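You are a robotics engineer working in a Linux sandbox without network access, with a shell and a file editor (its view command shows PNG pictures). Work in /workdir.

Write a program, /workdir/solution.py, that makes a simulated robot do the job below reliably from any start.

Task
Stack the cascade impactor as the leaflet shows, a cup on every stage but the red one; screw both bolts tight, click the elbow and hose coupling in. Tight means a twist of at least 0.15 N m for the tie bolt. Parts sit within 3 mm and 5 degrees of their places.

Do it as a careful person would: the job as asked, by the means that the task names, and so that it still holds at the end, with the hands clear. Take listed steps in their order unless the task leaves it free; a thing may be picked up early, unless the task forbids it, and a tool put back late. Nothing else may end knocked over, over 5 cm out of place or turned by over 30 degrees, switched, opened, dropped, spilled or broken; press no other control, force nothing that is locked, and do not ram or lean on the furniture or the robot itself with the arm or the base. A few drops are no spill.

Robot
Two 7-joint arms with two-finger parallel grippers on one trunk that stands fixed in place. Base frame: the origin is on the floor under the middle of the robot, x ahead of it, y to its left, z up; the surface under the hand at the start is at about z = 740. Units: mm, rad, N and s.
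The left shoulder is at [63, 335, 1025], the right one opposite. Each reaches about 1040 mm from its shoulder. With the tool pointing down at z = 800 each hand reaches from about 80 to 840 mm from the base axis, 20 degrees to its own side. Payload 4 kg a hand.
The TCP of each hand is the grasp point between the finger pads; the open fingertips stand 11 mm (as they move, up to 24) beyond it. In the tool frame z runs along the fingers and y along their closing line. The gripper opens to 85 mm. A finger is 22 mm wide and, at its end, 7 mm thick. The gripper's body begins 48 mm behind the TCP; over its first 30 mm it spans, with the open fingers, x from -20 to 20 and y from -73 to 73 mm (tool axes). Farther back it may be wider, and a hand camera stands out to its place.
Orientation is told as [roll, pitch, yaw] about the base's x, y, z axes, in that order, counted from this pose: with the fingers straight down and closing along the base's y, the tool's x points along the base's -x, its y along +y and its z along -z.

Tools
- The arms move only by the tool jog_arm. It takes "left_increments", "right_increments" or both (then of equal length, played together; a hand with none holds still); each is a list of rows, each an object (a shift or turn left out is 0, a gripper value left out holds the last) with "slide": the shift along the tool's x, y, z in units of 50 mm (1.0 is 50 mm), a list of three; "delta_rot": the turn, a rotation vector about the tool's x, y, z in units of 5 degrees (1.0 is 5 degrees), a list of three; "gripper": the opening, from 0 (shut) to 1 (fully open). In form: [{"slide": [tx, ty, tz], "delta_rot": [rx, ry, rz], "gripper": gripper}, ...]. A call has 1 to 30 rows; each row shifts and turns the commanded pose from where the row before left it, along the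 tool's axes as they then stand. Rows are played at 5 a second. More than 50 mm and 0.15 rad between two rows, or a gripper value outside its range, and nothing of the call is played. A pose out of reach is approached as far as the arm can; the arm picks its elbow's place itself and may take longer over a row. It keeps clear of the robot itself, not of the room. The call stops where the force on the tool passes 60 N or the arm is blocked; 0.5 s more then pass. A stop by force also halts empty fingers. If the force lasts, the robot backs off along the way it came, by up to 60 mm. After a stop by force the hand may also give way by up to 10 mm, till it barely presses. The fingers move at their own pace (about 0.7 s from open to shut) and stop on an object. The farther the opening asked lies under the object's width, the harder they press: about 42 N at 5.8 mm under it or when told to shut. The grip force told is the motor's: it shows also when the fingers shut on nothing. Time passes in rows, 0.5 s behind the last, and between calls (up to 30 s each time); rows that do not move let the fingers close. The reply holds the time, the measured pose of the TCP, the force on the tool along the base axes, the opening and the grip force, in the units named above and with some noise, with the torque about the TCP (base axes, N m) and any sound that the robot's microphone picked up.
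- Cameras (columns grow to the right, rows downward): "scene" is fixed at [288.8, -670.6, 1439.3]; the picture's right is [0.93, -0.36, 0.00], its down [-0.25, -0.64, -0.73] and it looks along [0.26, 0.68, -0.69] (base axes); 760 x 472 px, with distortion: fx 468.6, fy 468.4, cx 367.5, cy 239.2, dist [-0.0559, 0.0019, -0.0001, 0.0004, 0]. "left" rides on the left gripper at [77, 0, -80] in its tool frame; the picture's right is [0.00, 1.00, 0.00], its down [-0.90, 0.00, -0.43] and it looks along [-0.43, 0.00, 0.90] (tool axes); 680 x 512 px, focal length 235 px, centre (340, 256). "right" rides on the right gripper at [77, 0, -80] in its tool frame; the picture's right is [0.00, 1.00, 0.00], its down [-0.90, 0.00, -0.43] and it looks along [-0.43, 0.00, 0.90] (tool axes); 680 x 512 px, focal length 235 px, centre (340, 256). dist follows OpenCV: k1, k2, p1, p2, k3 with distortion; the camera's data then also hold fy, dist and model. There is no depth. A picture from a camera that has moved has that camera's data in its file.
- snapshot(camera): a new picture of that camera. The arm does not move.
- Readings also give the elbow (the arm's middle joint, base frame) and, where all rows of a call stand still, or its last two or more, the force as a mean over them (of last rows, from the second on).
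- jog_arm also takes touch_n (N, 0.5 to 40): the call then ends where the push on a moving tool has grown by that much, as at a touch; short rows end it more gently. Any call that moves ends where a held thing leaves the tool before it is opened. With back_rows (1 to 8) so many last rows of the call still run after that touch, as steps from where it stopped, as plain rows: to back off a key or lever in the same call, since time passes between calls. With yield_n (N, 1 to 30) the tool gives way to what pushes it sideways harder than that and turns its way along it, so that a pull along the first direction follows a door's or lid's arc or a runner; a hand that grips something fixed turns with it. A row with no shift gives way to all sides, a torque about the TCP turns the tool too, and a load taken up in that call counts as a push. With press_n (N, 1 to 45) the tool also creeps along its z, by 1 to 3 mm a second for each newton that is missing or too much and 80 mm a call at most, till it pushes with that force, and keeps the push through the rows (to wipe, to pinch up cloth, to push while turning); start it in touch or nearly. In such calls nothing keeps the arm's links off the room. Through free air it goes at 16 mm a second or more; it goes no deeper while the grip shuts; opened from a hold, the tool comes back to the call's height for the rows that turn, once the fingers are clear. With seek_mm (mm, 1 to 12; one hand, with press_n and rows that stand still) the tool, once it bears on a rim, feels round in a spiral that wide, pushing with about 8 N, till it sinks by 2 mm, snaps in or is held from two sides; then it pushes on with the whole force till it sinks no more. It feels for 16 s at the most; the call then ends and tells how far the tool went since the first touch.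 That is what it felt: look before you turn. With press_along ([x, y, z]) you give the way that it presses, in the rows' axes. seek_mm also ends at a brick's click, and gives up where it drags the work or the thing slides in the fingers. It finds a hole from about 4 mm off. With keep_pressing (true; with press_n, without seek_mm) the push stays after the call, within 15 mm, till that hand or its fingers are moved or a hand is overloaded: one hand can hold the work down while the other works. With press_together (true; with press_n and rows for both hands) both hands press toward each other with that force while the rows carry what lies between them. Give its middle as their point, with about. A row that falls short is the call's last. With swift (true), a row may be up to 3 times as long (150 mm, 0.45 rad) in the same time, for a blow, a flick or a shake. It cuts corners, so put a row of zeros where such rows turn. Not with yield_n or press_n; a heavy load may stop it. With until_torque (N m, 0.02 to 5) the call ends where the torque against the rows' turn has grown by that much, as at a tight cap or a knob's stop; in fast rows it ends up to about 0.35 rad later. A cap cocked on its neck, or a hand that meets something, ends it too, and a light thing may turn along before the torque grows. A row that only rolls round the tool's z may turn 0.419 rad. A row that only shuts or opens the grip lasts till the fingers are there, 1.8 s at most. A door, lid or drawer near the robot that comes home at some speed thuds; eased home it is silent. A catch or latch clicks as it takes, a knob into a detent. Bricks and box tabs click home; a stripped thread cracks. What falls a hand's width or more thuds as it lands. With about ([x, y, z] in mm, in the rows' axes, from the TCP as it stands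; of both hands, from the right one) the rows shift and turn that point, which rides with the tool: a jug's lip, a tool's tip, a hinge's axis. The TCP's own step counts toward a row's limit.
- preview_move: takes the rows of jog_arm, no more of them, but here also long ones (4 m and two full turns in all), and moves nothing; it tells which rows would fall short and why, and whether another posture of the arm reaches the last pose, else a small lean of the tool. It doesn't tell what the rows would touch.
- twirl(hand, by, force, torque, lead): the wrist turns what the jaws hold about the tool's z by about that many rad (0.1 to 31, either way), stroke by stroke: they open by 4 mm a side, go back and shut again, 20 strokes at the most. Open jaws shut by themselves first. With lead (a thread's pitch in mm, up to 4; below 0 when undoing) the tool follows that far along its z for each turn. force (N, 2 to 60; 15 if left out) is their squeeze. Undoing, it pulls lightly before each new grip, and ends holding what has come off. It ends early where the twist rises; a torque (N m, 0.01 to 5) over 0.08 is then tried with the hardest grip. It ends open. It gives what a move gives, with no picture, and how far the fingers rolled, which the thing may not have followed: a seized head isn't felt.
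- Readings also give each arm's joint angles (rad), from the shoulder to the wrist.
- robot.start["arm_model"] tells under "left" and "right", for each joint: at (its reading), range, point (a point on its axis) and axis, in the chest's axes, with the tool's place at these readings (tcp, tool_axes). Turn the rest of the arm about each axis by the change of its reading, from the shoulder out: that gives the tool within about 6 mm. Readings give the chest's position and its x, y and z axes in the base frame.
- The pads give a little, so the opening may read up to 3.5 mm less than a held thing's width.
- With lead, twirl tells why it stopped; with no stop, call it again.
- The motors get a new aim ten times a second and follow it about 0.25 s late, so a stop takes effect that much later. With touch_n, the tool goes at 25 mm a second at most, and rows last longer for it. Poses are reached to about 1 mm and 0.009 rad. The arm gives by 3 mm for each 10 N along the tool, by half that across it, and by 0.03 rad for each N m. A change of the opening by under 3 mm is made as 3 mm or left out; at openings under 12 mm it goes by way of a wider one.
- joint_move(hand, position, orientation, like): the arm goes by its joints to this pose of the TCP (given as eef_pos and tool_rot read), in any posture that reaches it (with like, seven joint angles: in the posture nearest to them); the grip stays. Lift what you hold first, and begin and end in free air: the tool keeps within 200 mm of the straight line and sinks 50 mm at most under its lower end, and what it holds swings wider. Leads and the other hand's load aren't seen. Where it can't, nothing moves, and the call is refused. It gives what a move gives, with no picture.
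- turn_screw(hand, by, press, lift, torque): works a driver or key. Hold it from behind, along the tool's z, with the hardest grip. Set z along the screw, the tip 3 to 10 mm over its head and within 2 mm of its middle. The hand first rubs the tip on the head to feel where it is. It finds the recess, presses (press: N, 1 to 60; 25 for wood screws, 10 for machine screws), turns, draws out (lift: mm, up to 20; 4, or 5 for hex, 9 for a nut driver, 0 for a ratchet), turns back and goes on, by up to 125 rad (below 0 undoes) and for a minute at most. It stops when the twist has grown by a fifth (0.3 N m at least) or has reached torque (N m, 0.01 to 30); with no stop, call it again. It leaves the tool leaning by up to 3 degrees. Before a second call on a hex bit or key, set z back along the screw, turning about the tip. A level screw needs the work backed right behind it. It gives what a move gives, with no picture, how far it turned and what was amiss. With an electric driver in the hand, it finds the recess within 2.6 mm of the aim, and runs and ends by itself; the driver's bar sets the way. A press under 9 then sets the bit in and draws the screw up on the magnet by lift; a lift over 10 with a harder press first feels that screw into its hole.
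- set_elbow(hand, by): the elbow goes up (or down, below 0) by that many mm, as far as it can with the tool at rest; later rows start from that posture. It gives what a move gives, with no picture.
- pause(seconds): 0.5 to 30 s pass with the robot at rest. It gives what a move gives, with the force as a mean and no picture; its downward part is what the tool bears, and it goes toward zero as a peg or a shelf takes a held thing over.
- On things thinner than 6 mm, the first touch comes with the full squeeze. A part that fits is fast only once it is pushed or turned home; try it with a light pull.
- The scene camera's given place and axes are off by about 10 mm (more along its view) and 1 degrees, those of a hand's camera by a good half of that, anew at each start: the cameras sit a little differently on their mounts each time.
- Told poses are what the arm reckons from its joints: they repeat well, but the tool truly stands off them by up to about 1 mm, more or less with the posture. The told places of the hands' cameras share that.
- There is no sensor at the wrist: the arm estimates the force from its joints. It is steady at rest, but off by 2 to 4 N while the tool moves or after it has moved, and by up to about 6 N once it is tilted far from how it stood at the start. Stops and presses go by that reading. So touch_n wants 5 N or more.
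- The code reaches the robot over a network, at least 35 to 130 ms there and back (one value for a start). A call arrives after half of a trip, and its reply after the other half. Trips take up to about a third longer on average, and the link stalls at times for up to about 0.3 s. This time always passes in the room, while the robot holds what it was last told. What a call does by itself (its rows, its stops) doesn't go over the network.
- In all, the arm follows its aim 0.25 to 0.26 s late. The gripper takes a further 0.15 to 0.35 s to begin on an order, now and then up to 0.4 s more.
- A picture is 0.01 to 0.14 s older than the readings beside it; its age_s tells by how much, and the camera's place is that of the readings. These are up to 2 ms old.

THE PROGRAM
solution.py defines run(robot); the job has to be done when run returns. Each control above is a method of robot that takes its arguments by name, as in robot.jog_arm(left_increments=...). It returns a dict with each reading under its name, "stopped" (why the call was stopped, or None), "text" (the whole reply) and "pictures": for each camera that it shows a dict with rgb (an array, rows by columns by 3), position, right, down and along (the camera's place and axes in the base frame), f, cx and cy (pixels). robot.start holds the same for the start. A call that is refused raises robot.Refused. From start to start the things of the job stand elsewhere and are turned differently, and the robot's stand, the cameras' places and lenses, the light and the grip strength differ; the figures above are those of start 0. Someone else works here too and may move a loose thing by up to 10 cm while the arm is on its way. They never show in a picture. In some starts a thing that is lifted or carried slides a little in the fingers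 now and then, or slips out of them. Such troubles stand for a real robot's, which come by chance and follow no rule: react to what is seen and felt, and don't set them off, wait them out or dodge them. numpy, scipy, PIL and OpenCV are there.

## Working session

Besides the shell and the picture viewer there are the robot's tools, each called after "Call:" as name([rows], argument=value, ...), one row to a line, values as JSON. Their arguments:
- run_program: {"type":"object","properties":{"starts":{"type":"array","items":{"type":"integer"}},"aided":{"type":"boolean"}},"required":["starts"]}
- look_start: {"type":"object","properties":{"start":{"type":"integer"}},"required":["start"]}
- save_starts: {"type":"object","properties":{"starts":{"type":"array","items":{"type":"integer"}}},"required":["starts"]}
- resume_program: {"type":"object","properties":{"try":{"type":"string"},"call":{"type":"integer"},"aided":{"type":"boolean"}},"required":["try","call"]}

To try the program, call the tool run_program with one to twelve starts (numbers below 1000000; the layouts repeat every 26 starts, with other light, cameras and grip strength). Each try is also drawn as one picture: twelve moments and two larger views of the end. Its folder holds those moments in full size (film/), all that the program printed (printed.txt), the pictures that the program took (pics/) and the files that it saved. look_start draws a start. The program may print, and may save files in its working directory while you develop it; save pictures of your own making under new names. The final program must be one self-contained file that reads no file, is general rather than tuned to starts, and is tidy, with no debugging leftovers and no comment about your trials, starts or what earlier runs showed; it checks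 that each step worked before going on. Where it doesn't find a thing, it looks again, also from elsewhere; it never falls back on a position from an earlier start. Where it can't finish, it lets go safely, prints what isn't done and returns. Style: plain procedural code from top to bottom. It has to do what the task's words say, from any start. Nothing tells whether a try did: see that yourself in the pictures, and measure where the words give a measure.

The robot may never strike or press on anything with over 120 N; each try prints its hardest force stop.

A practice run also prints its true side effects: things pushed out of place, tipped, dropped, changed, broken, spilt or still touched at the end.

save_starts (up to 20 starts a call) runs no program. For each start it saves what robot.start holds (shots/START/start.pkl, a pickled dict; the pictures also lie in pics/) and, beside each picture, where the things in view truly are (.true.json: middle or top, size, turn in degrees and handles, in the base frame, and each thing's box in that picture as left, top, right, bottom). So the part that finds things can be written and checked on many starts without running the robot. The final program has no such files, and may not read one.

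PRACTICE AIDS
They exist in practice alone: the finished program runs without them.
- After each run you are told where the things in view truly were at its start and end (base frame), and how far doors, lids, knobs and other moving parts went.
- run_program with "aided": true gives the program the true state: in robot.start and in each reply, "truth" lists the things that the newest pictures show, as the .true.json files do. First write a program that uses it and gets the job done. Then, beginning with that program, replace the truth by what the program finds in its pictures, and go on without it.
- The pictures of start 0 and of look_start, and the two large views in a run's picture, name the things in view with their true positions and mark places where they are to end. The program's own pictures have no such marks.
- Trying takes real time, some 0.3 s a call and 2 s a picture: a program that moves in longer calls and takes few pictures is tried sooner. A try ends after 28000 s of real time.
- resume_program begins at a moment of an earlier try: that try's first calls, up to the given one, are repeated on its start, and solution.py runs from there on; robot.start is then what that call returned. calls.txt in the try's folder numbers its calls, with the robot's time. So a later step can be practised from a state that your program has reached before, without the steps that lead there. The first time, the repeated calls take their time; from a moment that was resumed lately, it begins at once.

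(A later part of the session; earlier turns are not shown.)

```bash
cd /workdir; ls; ls dev; wc -l dev/p1.py dev/p2.py dev/p3.py; cat dev/p1.py
```

```text
__pycache__
dev
pics
runs
shots
solution.py
start0
view
Q.pkl
Q2.pkl
ba.py
build.sh
cal004l.npy
cal006r.npy
carrytest.py
ed.py
edg.py
fing.py
fing2.py
fliptest.py
geo.py
head.py
kin.py
lib.py
mont.py
off.py
p1.py
p1_028.bak
p2.py
p2_028.bak
p3.py
p3_028.bak
probe.py
racktest.py
sliptest.py
sol.py
survey.py
t1.py
t10.py
t11.py
t12.py
t2.py
t3.py
t4.py
t5.py
t6.py
t7.py
t8.py
t9.py
truecal.pkl
truth.pkl
wrap.py
  536 dev/p1.py
  393 dev/p2.py
  543 dev/p3.py
 1472 total
"""Assemble the cascade impactor: stages and cups, inlet cone, tie bolts, elbow and hose coupling.

Lengths are in mm and places in the base frame. A pose is a pair (position, rotation matrix).
Parts are found by fitting their outlines to the edges in the pictures of the hand cameras.
"""
import cv2
import numpy as np
from scipy.optimize import least_squares, linear_sum_assignment
from scipy.spatial import cKDTree
from scipy.spatial.transform import Rotation

UP = np.array([0.0, 0.0, 1.0])
SIDE = {"left": 1, "right": -1}
WORK_AREA = np.array([[380.0, -640.0], [940.0, 640.0]])
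LOOKOUTS = np.array([(480, 300), (630, 300), (630, 90), (480, 90)])
OTHER_LOOKOUTS = np.array([(560, 400), (690, 200), (560, 10), (430, 200)])
CLOSE_LOOKOUTS = np.array([(-110, -55), (-25, -55), (-25, 55), (-110, 55)])
REST_JOINTS = [0.12, 0.05, 0.0, 1.82, 0.0, 1.26, -0.12]
HOVER = 24.0
RELEASE = 11.0
FORWARD, BACKWARD = np.radians([50, -40])

STAGES = ["black", "purple", "blue", "green", "yellow", "orange", "red"]
CUPS = [f"cup {number}" for number in range(1, 7)]
PUSH_FITS = ["elbow", "coupling"]
HUES = {"purple": 268, "blue": 220, "green": 145, "yellow": 50, "orange": 24, "red": 0}
STAGE_PITCH = 19.0
CUP_SEAT = 20.0
ELBOW_SEAT = 45.5
BOLT_SEAT, BOLT_HOME, THREAD_PITCH = 28.0, 22.0, 1.0
COUPLING_SEAT = -11.0
BASE_SEAT = 30.0
POST_Y, POST_TOP = 46.0, 30.0
SOCKET = np.array([-37.0, -63.8, 28.0])
KNOB_TOP = 186.0
RACK_TOP = 45.0
RACK_PLACES = {"bolt 1": (0, 5), "bolt 2": (60, 5), "coupling": (115, 35), "elbow": (170, 33)}


def ear(sign):
    """The top outline of one slotted ear of the cone."""
    corners = [(27, 11.5), (59, 11.5), (59, 4), (42.5, 4), (42.5, -4), (59, -4), (59, -11.5), (27, -11.5)]
    return [(across, sign * out, 26) for out, across in corners]


def rectangle(x0, x1, y0, y1, z):
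    return [(x0, y0, z), (x1, y0, z), (x1, y1, z), (x0, y1, z), (x0, y0, z)]


def arch(x):
    """The upper half of the elbow's blue mouth, x in front of its axis."""
    return [(x, 13.4 * np.cos(angle), 56 + 13.4 * np.sin(angle)) for angle in np.linspace(0.3, np.pi - 0.3, 7)]


# Each shape stands on its origin. rings: (x, y, radius, z); lines: chains of points;
# rods: solid cylinders (x, y, radius, bottom, top); bores: (radius, floor) on the axis.
SHAPES = {
    "stage": dict(rings=[(0, 0, 28, 18.3), (0, 0, 20.1, 25), (0, 0, 22.9, 24.2), (0, 0, 28, 0.6), (0, 0, 19.4, 19.6)],
                  rods=[(0, 0, 28, 0.6, 18.3), (0, 0, 22.9, 18.3, 24.6)], bores=[(19.9, 19.4)]),
    "filled stage": dict(rings=[(0, 0, 28, 18.3), (0, 0, 22.9, 24.2), (0, 0, 28, 0.6)],
                         rods=[(0, 0, 28, 0.6, 18.3), (0, 0, 22.9, 18.3, 24.6)], humps=[(0, 0, 19, 24, 32.5)]),
    "cup": dict(rings=[(0, 0, 19, 13), (0, 0, 17.4, 13), (0, 0, 18.8, 0.6), (0, 0, 17.3, 2)],
                rods=[(0, 0, 19, 0.6, 13)], bores=[(17.4, 1.8)]),
    "overturned stage": dict(rings=[(0, 0, 28, 24.4), (0, 0, 23.3, 25), (0, 0, 28, 6.7), (0, 0, 23.3, 9)],
                             rods=[(0, 0, 28, 6.7, 24.4), (0, 0, 22.9, 0.4, 6.7)], bores=[(23.2, 8.8)]),
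    "overturned cup": dict(rings=[(0, 0, 18.8, 12.6), (0, 0, 19, 0)], rods=[(0, 0, 19, 0, 12.4)]),
    "cup floor": dict(rings=[(0, 0, 17.3, 2)], humps=[(0, 0, 19, 0.6, 13)], bores=[(17.4, 1.8)]),
    "cone": dict(rings=[(0, 0, 14, 58), (0, 0, 9.2, 58), (0, 0, 28, 26), (0, 0, 28, 0.6)], lines=[ear(1), ear(-1)],
                 rods=[(0, 0, 28, 0.6, 26), (0, 0, 14, 45, 58)], humps=[(0, 0, 21, 26, 35), (0, 0, 14, 35, 45)]),
    "base": dict(rings=[(0, 0, 22.3, 35.5), (0, 0, 28, BASE_SEAT)]
                 + [(0, s * POST_Y, r, POST_TOP) for s in (1, -1) for r in (10, 6.2)]
                 + [(*SOCKET[:2], r, SOCKET[2]) for r in (9, 4.3)],
                 lines=[rectangle(-52, 52, -80, 80, 13)],
                 rods=[(0, 0, 28, 13, BASE_SEAT)],
                 humps=[(0, 0, 22.8, 30, 35.3), (0, POST_Y, 10, 13, POST_TOP), (0, -POST_Y, 10, 13, POST_TOP)]),
    "bolt": dict(rings=[(0, 0, 12, KNOB_TOP), (0, 0, 12, KNOB_TOP - 12), (0, 0, 3, 0.3)],
                 rods=[(0, 0, 3, 0, KNOB_TOP - 16), (0, 0, 12, KNOB_TOP - 12, KNOB_TOP)]),
    "knob": dict(rings=[(0, 0, 12, KNOB_TOP), (0, 0, 12, KNOB_TOP - 12)], rods=[(0, 0, 12, KNOB_TOP - 12, KNOB_TOP)]),
    "coupling": dict(rings=[(0, 0, 8.7, 24.4), (0, 0, 3.6, 39.1), (0, 0, 8.7, 10), (0, 0, 3.2, 0.6)],
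                     rods=[(0, 0, 8.7, 10, 24.4), (0, 0, 4.5, 24.4, 37.4), (0, 0, 3.8, 0, 10)]),
    "sunk coupling": dict(rings=[(0, 0, 8.7, 24.4), (0, 0, 3.6, 39.1), (0, 0, 8.7, 10)],
                          rods=[(0, 0, 8.7, 10, 24.4), (0, 0, 4.5, 24.4, 37.4)]),
    "socket": dict(rings=[(0, 0, 9, 0), (0, 0, 4.3, 0), (0, 0, 9, -15)], rods=[(0, 0, 9, -15, 0)]),
    "elbow": dict(rings=[(0, 0, 16, 16), (0, 0, 16, 12)],
                  lines=[rectangle(-13.7, 13.7, -13.7, 13.7, 69.8), arch(27), arch(42)]
                  + [[(x0, s * r, 56), (x1, s * r, 56)] for s in (1, -1) for x0, x1, r in ((15, 27, 11), (27, 42, 13.4))],
                  humps=[(0, 0, 14.5, 42, 69), (0, 0, 11, 16, 42), (0, 0, 16, 12, 16), (28, 0, 11, 45, 62)]),
    "rack": dict(lines=[rectangle(-25, 195, -35, 35, RACK_TOP)]),
}

# Bulk to keep clear of, as upright prisms: (x, y, half length, half width, rounding, bottom, top).
BODIES = {
    "stage": [(0, 0, 0, 0, 28, 0, 25)],
    "cup": [(0, 0, 0, 0, 19, 0, 13)],
    "cone": [(0, 0, 0, 0, 28, 0, 28), (0, 0, 0, 0, 21, 28, 37), (0, 0, 0, 0, 14, 37, 58), (0, 0, 11.5, 59, 0, 17, 26)],
    "socket": [(0, 0, 0, 0, 9, -15, 0)],
    "base": [(0, 0, 52, 80, 0, 0, 13), (0, 0, 0, 0, 28, 13, 35),
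             (0, POST_Y, 0, 0, 10, 13, POST_TOP), (0, -POST_Y, 0, 0, 10, 13, POST_TOP)],
    "bolt": [(0, 0, 0, 0, 3, 0, KNOB_TOP - 16), (0, 0, 0, 0, 12, KNOB_TOP - 16, KNOB_TOP)],
    "coupling": [(0, 0, 0, 0, 8.3, 0, 40)],
    "elbow": [(0, 0, 0, 0, 17, 0, 70), (28, 0, 14, 14, 0, 40, 72)],
    "rack": [(85, 0, 110, 35, 0, 0, RACK_TOP)],
}

# How each kind is held. width: between the pads; opening: on the way in; low: the fingers' lowest corner
# above the part's origin; lift: what frees it; rise: to look at it; entry: how deep it goes into its place; looks: in how many
# turns about its axis it looks alike; turns and tilts: the hand's choices, in degrees.
GRIPS = {
    "stage": dict(width=56, opening=76, low=4, lift=30, rise=55, entry=6, looks=24, turns=[0], tilts=range(0, 41, 5)),
    "cup": dict(width=38, opening=58, low=5.2, lift=30, rise=55, entry=5.5, looks=24, turns=[0], tilts=range(0, 41, 5)),
    "cone": dict(width=28, opening=50, low=45, lift=30, rise=55, entry=6, looks=2, turns=range(0, 180, 10), tilts=range(0, 41, 5)),
    "bolt": dict(width=24, opening=44, low=176, lift=52, rise=30, entry=2, looks=24, turns=[0], tilts=range(0, 31, 5)),
    "elbow": dict(width=28, opening=50, low=47, lift=28, rise=45, entry=12.5, looks=1, turns=[180], tilts=range(0, 36, 5)),
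    "coupling": dict(width=9, opening=30, low=26, lift=25, rise=45, entry=11, looks=24, turns=[0], tilts=range(-25, -14, 5)),
}

# Headings, from the base's own, in which the camera sees past the stack to a post or the socket.
CLEAR_VIEW = {"bolt": 0.0, "coupling": -np.pi / 2}

arms = {hand: dict(mount=np.zeros(6), held=None) for hand in SIDE}
world = dict(table=740.0)
parts = {}
stack = []


def spin(vector):
    return Rotation.from_rotvec(vector).as_matrix()


def unit(vectors):
    return vectors / np.maximum(np.linalg.norm(vectors, axis=-1, keepdims=True), 1e-9)


def fingertip(gap):
    """How far the fingertips stand beyond the TCP at this opening."""
    return np.sqrt(57.5 ** 2 - (gap / 2 - 5.5) ** 2) - 33


# ---------------------------------------------------------------- pictures

def find_edges(rgb):
    """Edge points to a fraction of a pixel, with their normals and a weight from 0 to 1."""
    smooth = cv2.GaussianBlur(rgb.astype(np.float32), (0, 0), 0.7)
    gx, gy = cv2.Scharr(smooth, -1, 1, 0), cv2.Scharr(smooth, -1, 0, 1)
    xx, xy, yy = (gx * gx).sum(2), (gx * gy).sum(2), (gy * gy).sum(2)
    angle = 0.5 * np.arctan2(2 * xy, xx - yy)
    strength = np.sqrt(xx + yy + np.hypot(xx - yy, 2 * xy))
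    strength /= max(np.percentile(strength, 40), 30)
    nu, nv = np.cos(angle), np.sin(angle)
    v, u = np.indices(strength.shape, dtype=np.float32)
    ahead = cv2.remap(strength, u + nu, v + nv, cv2.INTER_CUBIC)
    behind = cv2.remap(strength, u - nu, v - nv, cv2.INTER_CUBIC)
    peak = (strength > np.maximum(ahead, behind)) & (strength > 2.5)
    ahead, behind, strength = ahead[peak], behind[peak], strength[peak]
    normals = np.c_[nu[peak], nv[peak]].astype(float)
    shift = 0.5 * (behind - ahead) / (behind + ahead - 2 * strength)
    return np.c_[u[peak], v[peak]] + shift[:, None] * normals, normals, strength ** 2 / (strength ** 2 + 16)


def edge_keys(pixels, normals):
    """Search keys that lie close together for edges of like place and direction."""
    nu, nv = normals[..., 0], normals[..., 1]
    return np.concatenate([pixels, 3 * np.stack([nu * nu - nv * nv, 2 * nu * nv], -1)], -1)


def place_camera(view, mount):
    """The view with its camera moved by a mount correction (shift and turn in the tool's axes)."""
    tool = view["tool"][1]
    return dict(view, eye=view["told_eye"] + tool @ mount[:3], axes=spin(tool @ mount[3:]) @ view["told_axes"])


def project(view, points):
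    local = (points - view["eye"]) @ view["axes"]
    return view["centre"] + view["f"] * local[..., :2] / np.maximum(local[..., 2:], 1)


def onto_plane(view, pixels, height):
    rays = np.c_[(pixels - view["centre"]) / view["f"], np.ones(len(pixels))] @ view["axes"].T
    return view["eye"] + rays * ((height - view["eye"][2]) / np.minimum(rays[:, 2:], -1e-3))


def open_area(view):
    """A mask of the pixels that the hand itself does not cover."""
    mask = np.ones(view["rgb"].shape[:2], np.uint8)
    half, tip = view["gap"] / 2, fingertip(view["gap"])
    blocks = [(11, half, half + 7, tip - 38, tip), (11, half + 6, half + 17, tip - 45, tip - 15),
              (17, half + 3, half + 32, tip - 60, tip - 38), (19, 22, 75, -60, tip - 55), (19, 0, 75, -60, -48)]
    for x, y0, y1, z0, z1 in blocks:
        for sign in (1, -1):
            corners = np.array([(a, sign * b, c) for a in (x, -x) for b in (y0, y1) for c in (z0, z1)])
            pixels = project(view, view["tool"][0] + corners @ view["tool"][1].T)
            cv2.fillConvexPoly(mask, cv2.convexHull(np.round(pixels).astype(np.int32)), 0)
    mask[:3] = mask[-3:] = mask[:, :3] = mask[:, -3:] = 0
    return mask


def make_view(picture, tool, gap, mount):
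    left, _, right = np.linalg.svd(np.array([picture["right"], picture["down"], picture["along"]], float).T)
    rgb = np.asarray(picture["rgb"])
    pixels, normals, weights = find_edges(rgb)
    view = dict(rgb=rgb, f=picture["f"], centre=np.array([picture["cx"], picture["cy"]]) - 0.5,
                told_eye=np.array(picture["position"], float), told_axes=left @ right, tool=tool, gap=gap,
                pixels=pixels, normals=normals, weights=weights, tree=cKDTree(edge_keys(pixels, normals)))
    view = place_camera(view, mount)
    return dict(view, open=open_area(view))


def sample(image, pixels):
    u, v = np.round(pixels).astype(int).T
    return image[np.clip(v, 0, image.shape[0] - 1), np.clip(u, 0, image.shape[1] - 1)]


def slanting(view):
    """Whether the camera looks so flatly that it cannot well tell farther from lower."""
    return view["axes"][2, 2] > -0.8


# ---------------------------------------------------------------- outlines

def circle(radius, height, count=24):
    angles = np.linspace(0, 2 * np.pi, count, endpoint=False)
    return np.c_[radius * np.cos(angles), radius * np.sin(angles), np.full(count, height)]


def outline(shape, eye, spacing=2.0):
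    """Points and directions of the edges that show from eye, all in the shape's own axes."""
    points, tangents = [], []
    for x, y, radius, z in shape.get("rings", []):
        ring = circle(radius, 0, int(2 * np.pi * radius / spacing) + 6)
        points.append(ring + (x, y, z))
        tangents.append(np.cross(UP, ring) / radius)
    chains = list(shape.get("lines", []))
    for x, y, radius, bottom, top in shape.get("rods", []):
        away = eye[:2] - (x, y)
        if np.linalg.norm(away) > 1.2 * radius:
            for sign in (1, -1):
                angle = np.arctan2(away[1], away[0]) + sign * np.arccos(radius / np.linalg.norm(away))
                chains.append([(x + radius * np.cos(angle), y + radius * np.sin(angle), z) for z in (bottom, top)])
    for chain in chains:
        for start, end in zip(np.array(chain[:-1], float), np.array(chain[1:], float)):
            seen_length = np.linalg.norm(np.cross(end - start, unit(eye - (start + end) / 2)))
            count = int(seen_length / spacing) + 1
            along = (np.arange(count)[:, None] + 0.5) / count
            points.append(start + along * (end - start))
            tangents.append(np.tile(unit(end - start), (len(along), 1)))
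    points, tangents = np.concatenate(points), np.concatenate(tangents)
    probes = points[:, None] + unit(eye - points)[:, None] * np.geomspace(0.8, 200, 28)[:, None]
    solid = np.zeros(probes.shape[:2], bool)
    for x, y, radius, bottom, top in shape.get("rods", []) + shape.get("humps", []):
        solid |= (np.hypot(probes[..., 0] - x, probes[..., 1] - y) < radius - 0.15) \
            & (probes[..., 2] > bottom) & (probes[..., 2] < top)
    for radius, floor in shape.get("bores", []):
        solid &= (np.hypot(probes[..., 0], probes[..., 1]) > radius + 0.15) | (probes[..., 2] < floor)
    seen = ~solid.any(1)
    return points[seen], tangents[seen]


def shown_outline(view, shape, pose):
    """The outline in the base frame, less what the hand covers, and the share of it that is left."""
    position, rotation = pose
    points, tangents = outline(shape, (view["eye"] - position) @ rotation)
    points, tangents = position + points @ rotation.T, tangents @ rotation.T
    shown = sample(view["open"], project(view, points)).astype(bool) | shape.get("uncovered", False)
    return points[shown], tangents[shown], shown.mean()


def match_edges(view, points, tangents, slack):
    """For outline points: how far off the nearest like edge lies (px), the match's weight, and the normal."""
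    pixels = project(view, points)
    along = unit(project(view, points + 0.1 * tangents) - pixels)
    normals = np.stack([along[..., 1], -along[..., 0]], -1)
    distance, index = view["tree"].query(edge_keys(pixels, normals), distance_upper_bound=2.0 + 2 * slack)
    index = np.minimum(index, len(view["pixels"]) - 1)
    offset = ((view["pixels"][index] - pixels) * normals).sum(-1)
    rest = np.minimum(distance, 50) ** 2 - offset ** 2
    weight = view["weights"][index] * np.exp(-0.5 * (offset / slack) ** 2 - np.maximum(rest, 0) / 6)
    return offset, weight * np.isfinite(distance), normals


def best_shift(views, shape, pose, shifts):
    """The one of these shifts under which the outline meets the most edges."""
    score = np.zeros(len(shifts))
    for view in views:
        points, tangents, _ = shown_outline(view, shape, pose)
        every = len(points) // 90 + 1
        if len(points):
            score += match_edges(view, points[::every] + shifts[:, None], tangents[::every], 1.0)[1].sum(1) * every
    return pose[0] + shifts[score.argmax()], pose[1]


def grid(step, x, y, z=0):
    axes = [np.arange(-int(reach / step), int(reach / step) + 1) * step for reach in (x, y, z)]
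    return np.stack(np.meshgrid(*axes), -1).reshape(-1, 3).astype(float)


def support(view, shape, pose):
    """The share of the outline that lies on edges, or None where too little of it is in view."""
    points, tangents, share = shown_outline(view, shape, pose)
    return match_edges(view, points, tangents, 0.7)[1].mean() if share > 0.55 else None


def evidence(view, shape, pose):
    """Counts the outline's points for the pose where they lie on edges and against it where they do not."""
    return match_edges(view, *shown_outline(view, shape, pose)[:2], 0.7)[1] - 0.25


def turned(pose, turn, pivot):
    return pivot + spin(turn) @ (pose[0] - pivot), spin(turn) @ pose[1]


def fit(views, shape, pose, freedom, frame=np.eye(3), pivot=(0, 0, 0), slacks=(1.5, 1.0, 0.6)):
    """Draw the pose onto the edges.

    freedom: its likely error, as three shifts and three turns in frame's axes about a pivot in the shape.
    """
    position, rotation = pose
    scale = np.kron(np.eye(2), frame) * np.asarray(freedom, float)
    moved = np.zeros(6)
    for slack in slacks:
        outlines = [shown_outline(view, shape, (position, rotation))[:2] for view in views]
        outlines = [((points - position) @ rotation, tangents @ rotation) for points, tangents in outlines]
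        for _ in range(4):
            matrix, vector = np.eye(6), -moved
            for view, (points, tangents) in zip(views, outlines):
                arm = points @ rotation.T
                offset, weight, normals = match_edges(view, position + arm, tangents @ rotation.T, slack)
                local = (position + arm - view["eye"]) @ view["axes"]
                depth = np.maximum(local[:, 2:], 1)
                pull = np.c_[normals, -(normals * local[:, :2]).sum(1) / depth[:, 0]] @ view["axes"].T * view["f"] / depth
                rows = np.c_[pull, np.cross(arm - rotation @ pivot, pull)] @ scale
                matrix = matrix + rows.T @ (rows * weight[:, None])
                vector = vector + rows.T @ (offset * weight)
            step = np.linalg.solve(matrix, vector)
            moved += step
            position, rotation = turned((position, rotation), scale[3:] @ step, position + rotation @ pivot)
            position = position + scale[:3] @ step
    return position, rotation


def edges_on_plane(views, height, area):
    """The edges within an area, laid onto a level plane: places, directions, the length each stands for, and eyes."""
    edges = []
    for view in views:
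        spots = onto_plane(view, view["pixels"], height)
        steps = onto_plane(view, view["pixels"] + view["normals"][:, ::-1] * (1, -1), height) - spots
        weights = view["weights"] * np.minimum(np.linalg.norm(steps, axis=1), 2.5)
        keep = sample(view["open"], view["pixels"]) & ((spots[:, :2] > area[0]) & (spots[:, :2] < area[1])).all(1)
        edges.append([each[keep > 0] for each in (spots, unit(steps), weights, np.tile(view["eye"], (len(spots), 1)))])
    return [np.concatenate(each) for each in zip(*edges)]


def tally(spots, weights, area):
    """The weights summed in cells of 2 mm."""
    size = ((area[1] - area[0]) / 2).astype(int) + 1
    cells = np.round((spots[:, :2] - area[0]) / 2).astype(int)
    inside = ((cells >= 0) & (cells < size)).all(1)
    sums = np.bincount(cells[inside] @ (size[1], 1), weights[inside], size.prod())
    return sums.reshape(size).astype(np.float32)


def ring_votes(edges, shape, axis, levels, area):
    """For each level, a map of how the edges vote for the shape's origin by its first two rings, set across this axis."""
    spots, directions, weights, eyes = edges
    rays, maps = (spots - eyes) / (spots - eyes)[:, 2:], []
    inward = np.cross(axis, unit(np.cross(axis, np.cross(rays, directions))))
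    sources = [eyes + sign * radius * inward - z * axis for _, _, radius, z in shape["rings"][:2] for sign in (1, -1)]
    for level in levels:
        votes = sum(tally(source + rays * (level - source[:, 2:]), weights, area) for source in sources)
        maps.append(cv2.GaussianBlur(votes, (0, 0), 1.0) - cv2.GaussianBlur(votes, (0, 0), 4.0))
    return np.array(maps)


def ring_peaks(views, shape, level, count):
    """The likeliest places of a round shape that stands upright on a level."""
    edges = edges_on_plane(views, level + shape["rings"][0][3], WORK_AREA + [[-30], [30]])
    votes = ring_votes(edges, shape, UP, [level], WORK_AREA)[0]
    cells = np.argwhere((votes == cv2.dilate(votes, np.ones((7, 7)))) & (votes > 0))
    cells = cells[np.argsort(-votes[tuple(cells.T)])[:count]]
    return [np.r_[WORK_AREA[0] + 2 * cell, level] for cell in cells]


# ---------------------------------------------------------------- camera mounts

SLIDE = (5, 5, 0, 0, 0, 0)


def finger_shape(gap):
    """The edges of the two finger pads that face the camera, in the tool's axes."""
    tip, lines = fingertip(gap), []
    for sign in (1, -1):
        pad, inner, outer = (sign * (gap / 2 + out) for out in (0.1, 1.55, 6.7))
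        lines.append([(11, y, tip - back) for y, back in ((inner, 3.3), (outer, 3.3), (outer, 37.3), (inner, 37.3), (inner, 3.3))])
        lines += [[(9, pad, tip - 0.4), (-9, pad, tip - 0.4)], [(-11, pad, tip - 5), (-11, pad, tip - 37)]]
    return dict(lines=lines, uncovered=True)


def calibrate(hand, views):
    """Find how the camera sits on the hand, from its fingers and from round parts seen in several views.

    Returns the corrected views and the height of the table.
    """
    mount, table = np.zeros(6), world["table"]
    tool = views[0]["tool"]
    shifts = grid(1.5, 13, 13, 13) @ tool[1].T
    score = np.zeros(len(shifts))
    for view in views:
        points, tangents, _ = shown_outline(view, finger_shape(view["gap"]), view["tool"])
        score += match_edges(view, points[::4] - shifts[:, None], tangents[::4], 1.5)[1].sum(1)
    mount[:3] = shifts[score.argmax()] @ tool[1]
    for _ in range(2):
        views = [place_camera(view, mount) for view in views]
        views = [dict(view, open=open_area(view)) for view in views]
        fingers, marks, sightings = [], [], []
        for number, view in enumerate(views):
            shape = finger_shape(view["gap"])
            pose = fit([view], shape, view["tool"], (3, 3, 3, 0, 0, 0))
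            points, tangents, _ = shown_outline(view, shape, pose)
            offset, weight, normals = match_edges(view, points, tangents, 0.6)
            fingers.append((points - pose[0] + view["tool"][0], project(view, points) + offset[:, None] * normals,
                            normals * 0.25 * np.sqrt(weight)[:, None]))
            taken = []
            for kind, height in (("stage", 20), ("cup", 11)):
                for spot in ring_peaks([view], SHAPES[kind], table, 9):
                    pose = fit([view], SHAPES[kind], (spot, np.eye(3)), SLIDE)
                    if (support(view, SHAPES[kind], pose) or 0) < 0.42 or any(np.linalg.norm(pose[0] - t) < 35 for t in taken):
                        continue
                    taken.append(pose[0])
                    same = [i for i, mark in enumerate(marks) if np.linalg.norm(mark - (*pose[0][:2], height)) < 8]
                    if not same:
                        marks.append(np.r_[pose[0][:2], height])
                    sightings.append((number, same[0] if same else len(marks) - 1, *project(view, pose[0] + height * UP)))
        marks, sightings = np.reshape(marks, (-1, 3)), np.reshape(sightings, (-1, 4))

        def misfit(guess):
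            places = np.c_[guess[7:].reshape(-1, 2), marks[:, 2] + guess[6]]
            rest = [guess[:3] / 50, guess[3:6] / 0.08, [(guess[6] - world["table"]) / 30]]
            for number, (view, (points, pixels, normals)) in enumerate(zip(views, fingers)):
                view = place_camera(view, guess[:6])
                seen = sightings[sightings[:, 0] == number]
                rest.append((project(view, places[seen[:, 1].astype(int)]) - seen[:, 2:]).ravel())
                rest.append(((project(view, points) - pixels) * normals).sum(1))
            return np.concatenate(rest)

        guess = np.r_[mount, table, marks[:, :2].ravel()]
        for scale in (2.0, 0.3):
            guess = least_squares(misfit, guess, loss="cauchy", f_scale=scale, x_scale="jac").x
        mount, table = guess[:6], guess[6]
    arms[hand]["mount"] = mount
    views = [place_camera(view, mount) for view in views]
    return [dict(view, open=open_area(view)) for view in views], table


# ---------------------------------------------------------------- finding the parts

def yawed(angle):
    return spin(angle * UP)


def yaw_of(rotation):
    return np.arctan2(rotation[1, 0], rotation[0, 0])


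def rate(views, shape, pose):
    """The support of a pose in the views that show it best."""
    supports = sorted((s for s in (support(view, shape, pose) for view in views) if s is not None), reverse=True)
    return np.mean(supports[:max(2, (len(supports) + 1) // 2)]) if supports else 0.0


def best_yaw(views, shape, position, angles):
    return position, yawed(max(angles, key=lambda angle: rate(views, shape, (position, yawed(angle)))))


def candidates(views, kind, level, count):
    """Fitted poses of a shape standing on a level, each with its rating, the best first."""
    shape, found = SHAPES[kind], []
    for spot in ring_peaks(views, shape, level, count):
        pose = (spot, np.eye(3))
        near = [view for view in views if sample(view["open"], project(view, (spot + shape["rings"][0][3] * UP)[None]))[0]]
        near = sorted(near, key=lambda view: np.linalg.norm(view["eye"] - spot))[:4]
        if "lines" in shape:
            pose = best_yaw(near[:2], shape, spot, np.radians(np.arange(0, 360 if kind == "base" else 180, 4)))
        pose = fit(near, shape, pose, (5, 5, 0, 0, 0, 0.1 if "lines" in shape else 0))
        found.append((rate(near, shape, pose), pose))
    found.sort(key=lambda item: -item[0])
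    return [(rating, pose) for rank, (rating, pose) in enumerate(found)
            if all(np.linalg.norm(pose[0] - better[0]) > 30 for _, better in found[:rank])]


def rack_pose(rack, name):
    """Where a part stands in the rack."""
    along, height = RACK_PLACES[name]
    return rack[0] + rack[1] @ (along, 0, height), rack[1] @ yawed(-np.pi / 2)


def find_rack(views):
    """The rack's pose, from the two long edges of its top and from the parts that stand in it."""
    spots, directions, weights, _ = edges_on_plane(views, world["table"] + RACK_TOP, WORK_AREA)
    middle, area = np.r_[WORK_AREA.mean(0), world["table"]], np.array([[-700.0, -700.0], [700.0, 700.0]])
    spots, peaks = spots - middle, []
    for angle in np.radians(np.arange(0, 180, 1.5)):
        axes = yawed(angle)
        lengthwise, crosswise = np.abs(directions @ axes[:, 1]) < 0.12, np.abs(directions @ axes[:, 0]) < 0.12
        sides = cv2.boxFilter(tally(spots[lengthwise] @ axes, weights[lengthwise], area), -1, (2, 110), normalize=False)
        ends = cv2.boxFilter(tally(spots[crosswise] @ axes, weights[crosswise], area), -1, (35, 3), normalize=False)
        votes = np.minimum(np.roll(sides, 17, 1), np.roll(sides, -18, 1)) + (np.roll(ends, 55, 0) + np.roll(ends, -55, 0)) / 2
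        cell = np.array(np.unravel_index(votes.argmax(), votes.shape))
        peaks.append((votes.max(), middle + axes @ np.r_[area[0] + 2 * cell, 0], angle))
    found = []
    for _, centre, angle in sorted(peaks, key=lambda peak: -peak[0])[:8]:
        for axes in (yawed(angle), yawed(angle + np.pi)):
            rack = fit(views, SHAPES["rack"], (centre - 85 * axes[:, 0], axes), (5, 5, 0, 0, 0, 0.05))
            ratings = [rate(views, SHAPES[kind_of(name)], rack_pose(rack, name)) for name in RACK_PLACES
                       if name not in stack]
            found.append((rate(views, SHAPES["rack"], rack) + np.mean(ratings), rack))
    return max(found, key=lambda item: item[0])


def kind_of(name):
    return "stage" if name in STAGES else name.split()[0]


def colour_misfit(views, pose, name):
    """How unlike the named stage the most vivid pixels at this place are, in degrees of hue. Glare is left out."""
    points = pose[0] + np.concatenate([circle(28, 12), circle(25.5, 19), circle(21.5, 25), circle(12, 20)]) @ pose[1].T
    colours = []
    for view in views:
        pixels = project(view, points)
        colours.append(sample(view["rgb"], pixels)[sample(view["open"], pixels).astype(bool)])
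    colours = np.concatenate(colours).astype(np.float32)
    colours = colours[colours.max(1) <= max(245, np.percentile(colours.max(1), 25))]
    chroma = np.ptp(colours, axis=1)
    vividness = np.median(chroma)
    if name == "black":
        return max(vividness - 18, 0) * 1.5
    hue = cv2.cvtColor(colours[chroma >= vividness].mean(0)[None, None], cv2.COLOR_RGB2HSV)[0, 0, 0]
    return abs((hue - HUES[name] + 180) % 360 - 180) + max(40 - vividness, 0) * 1.5
```

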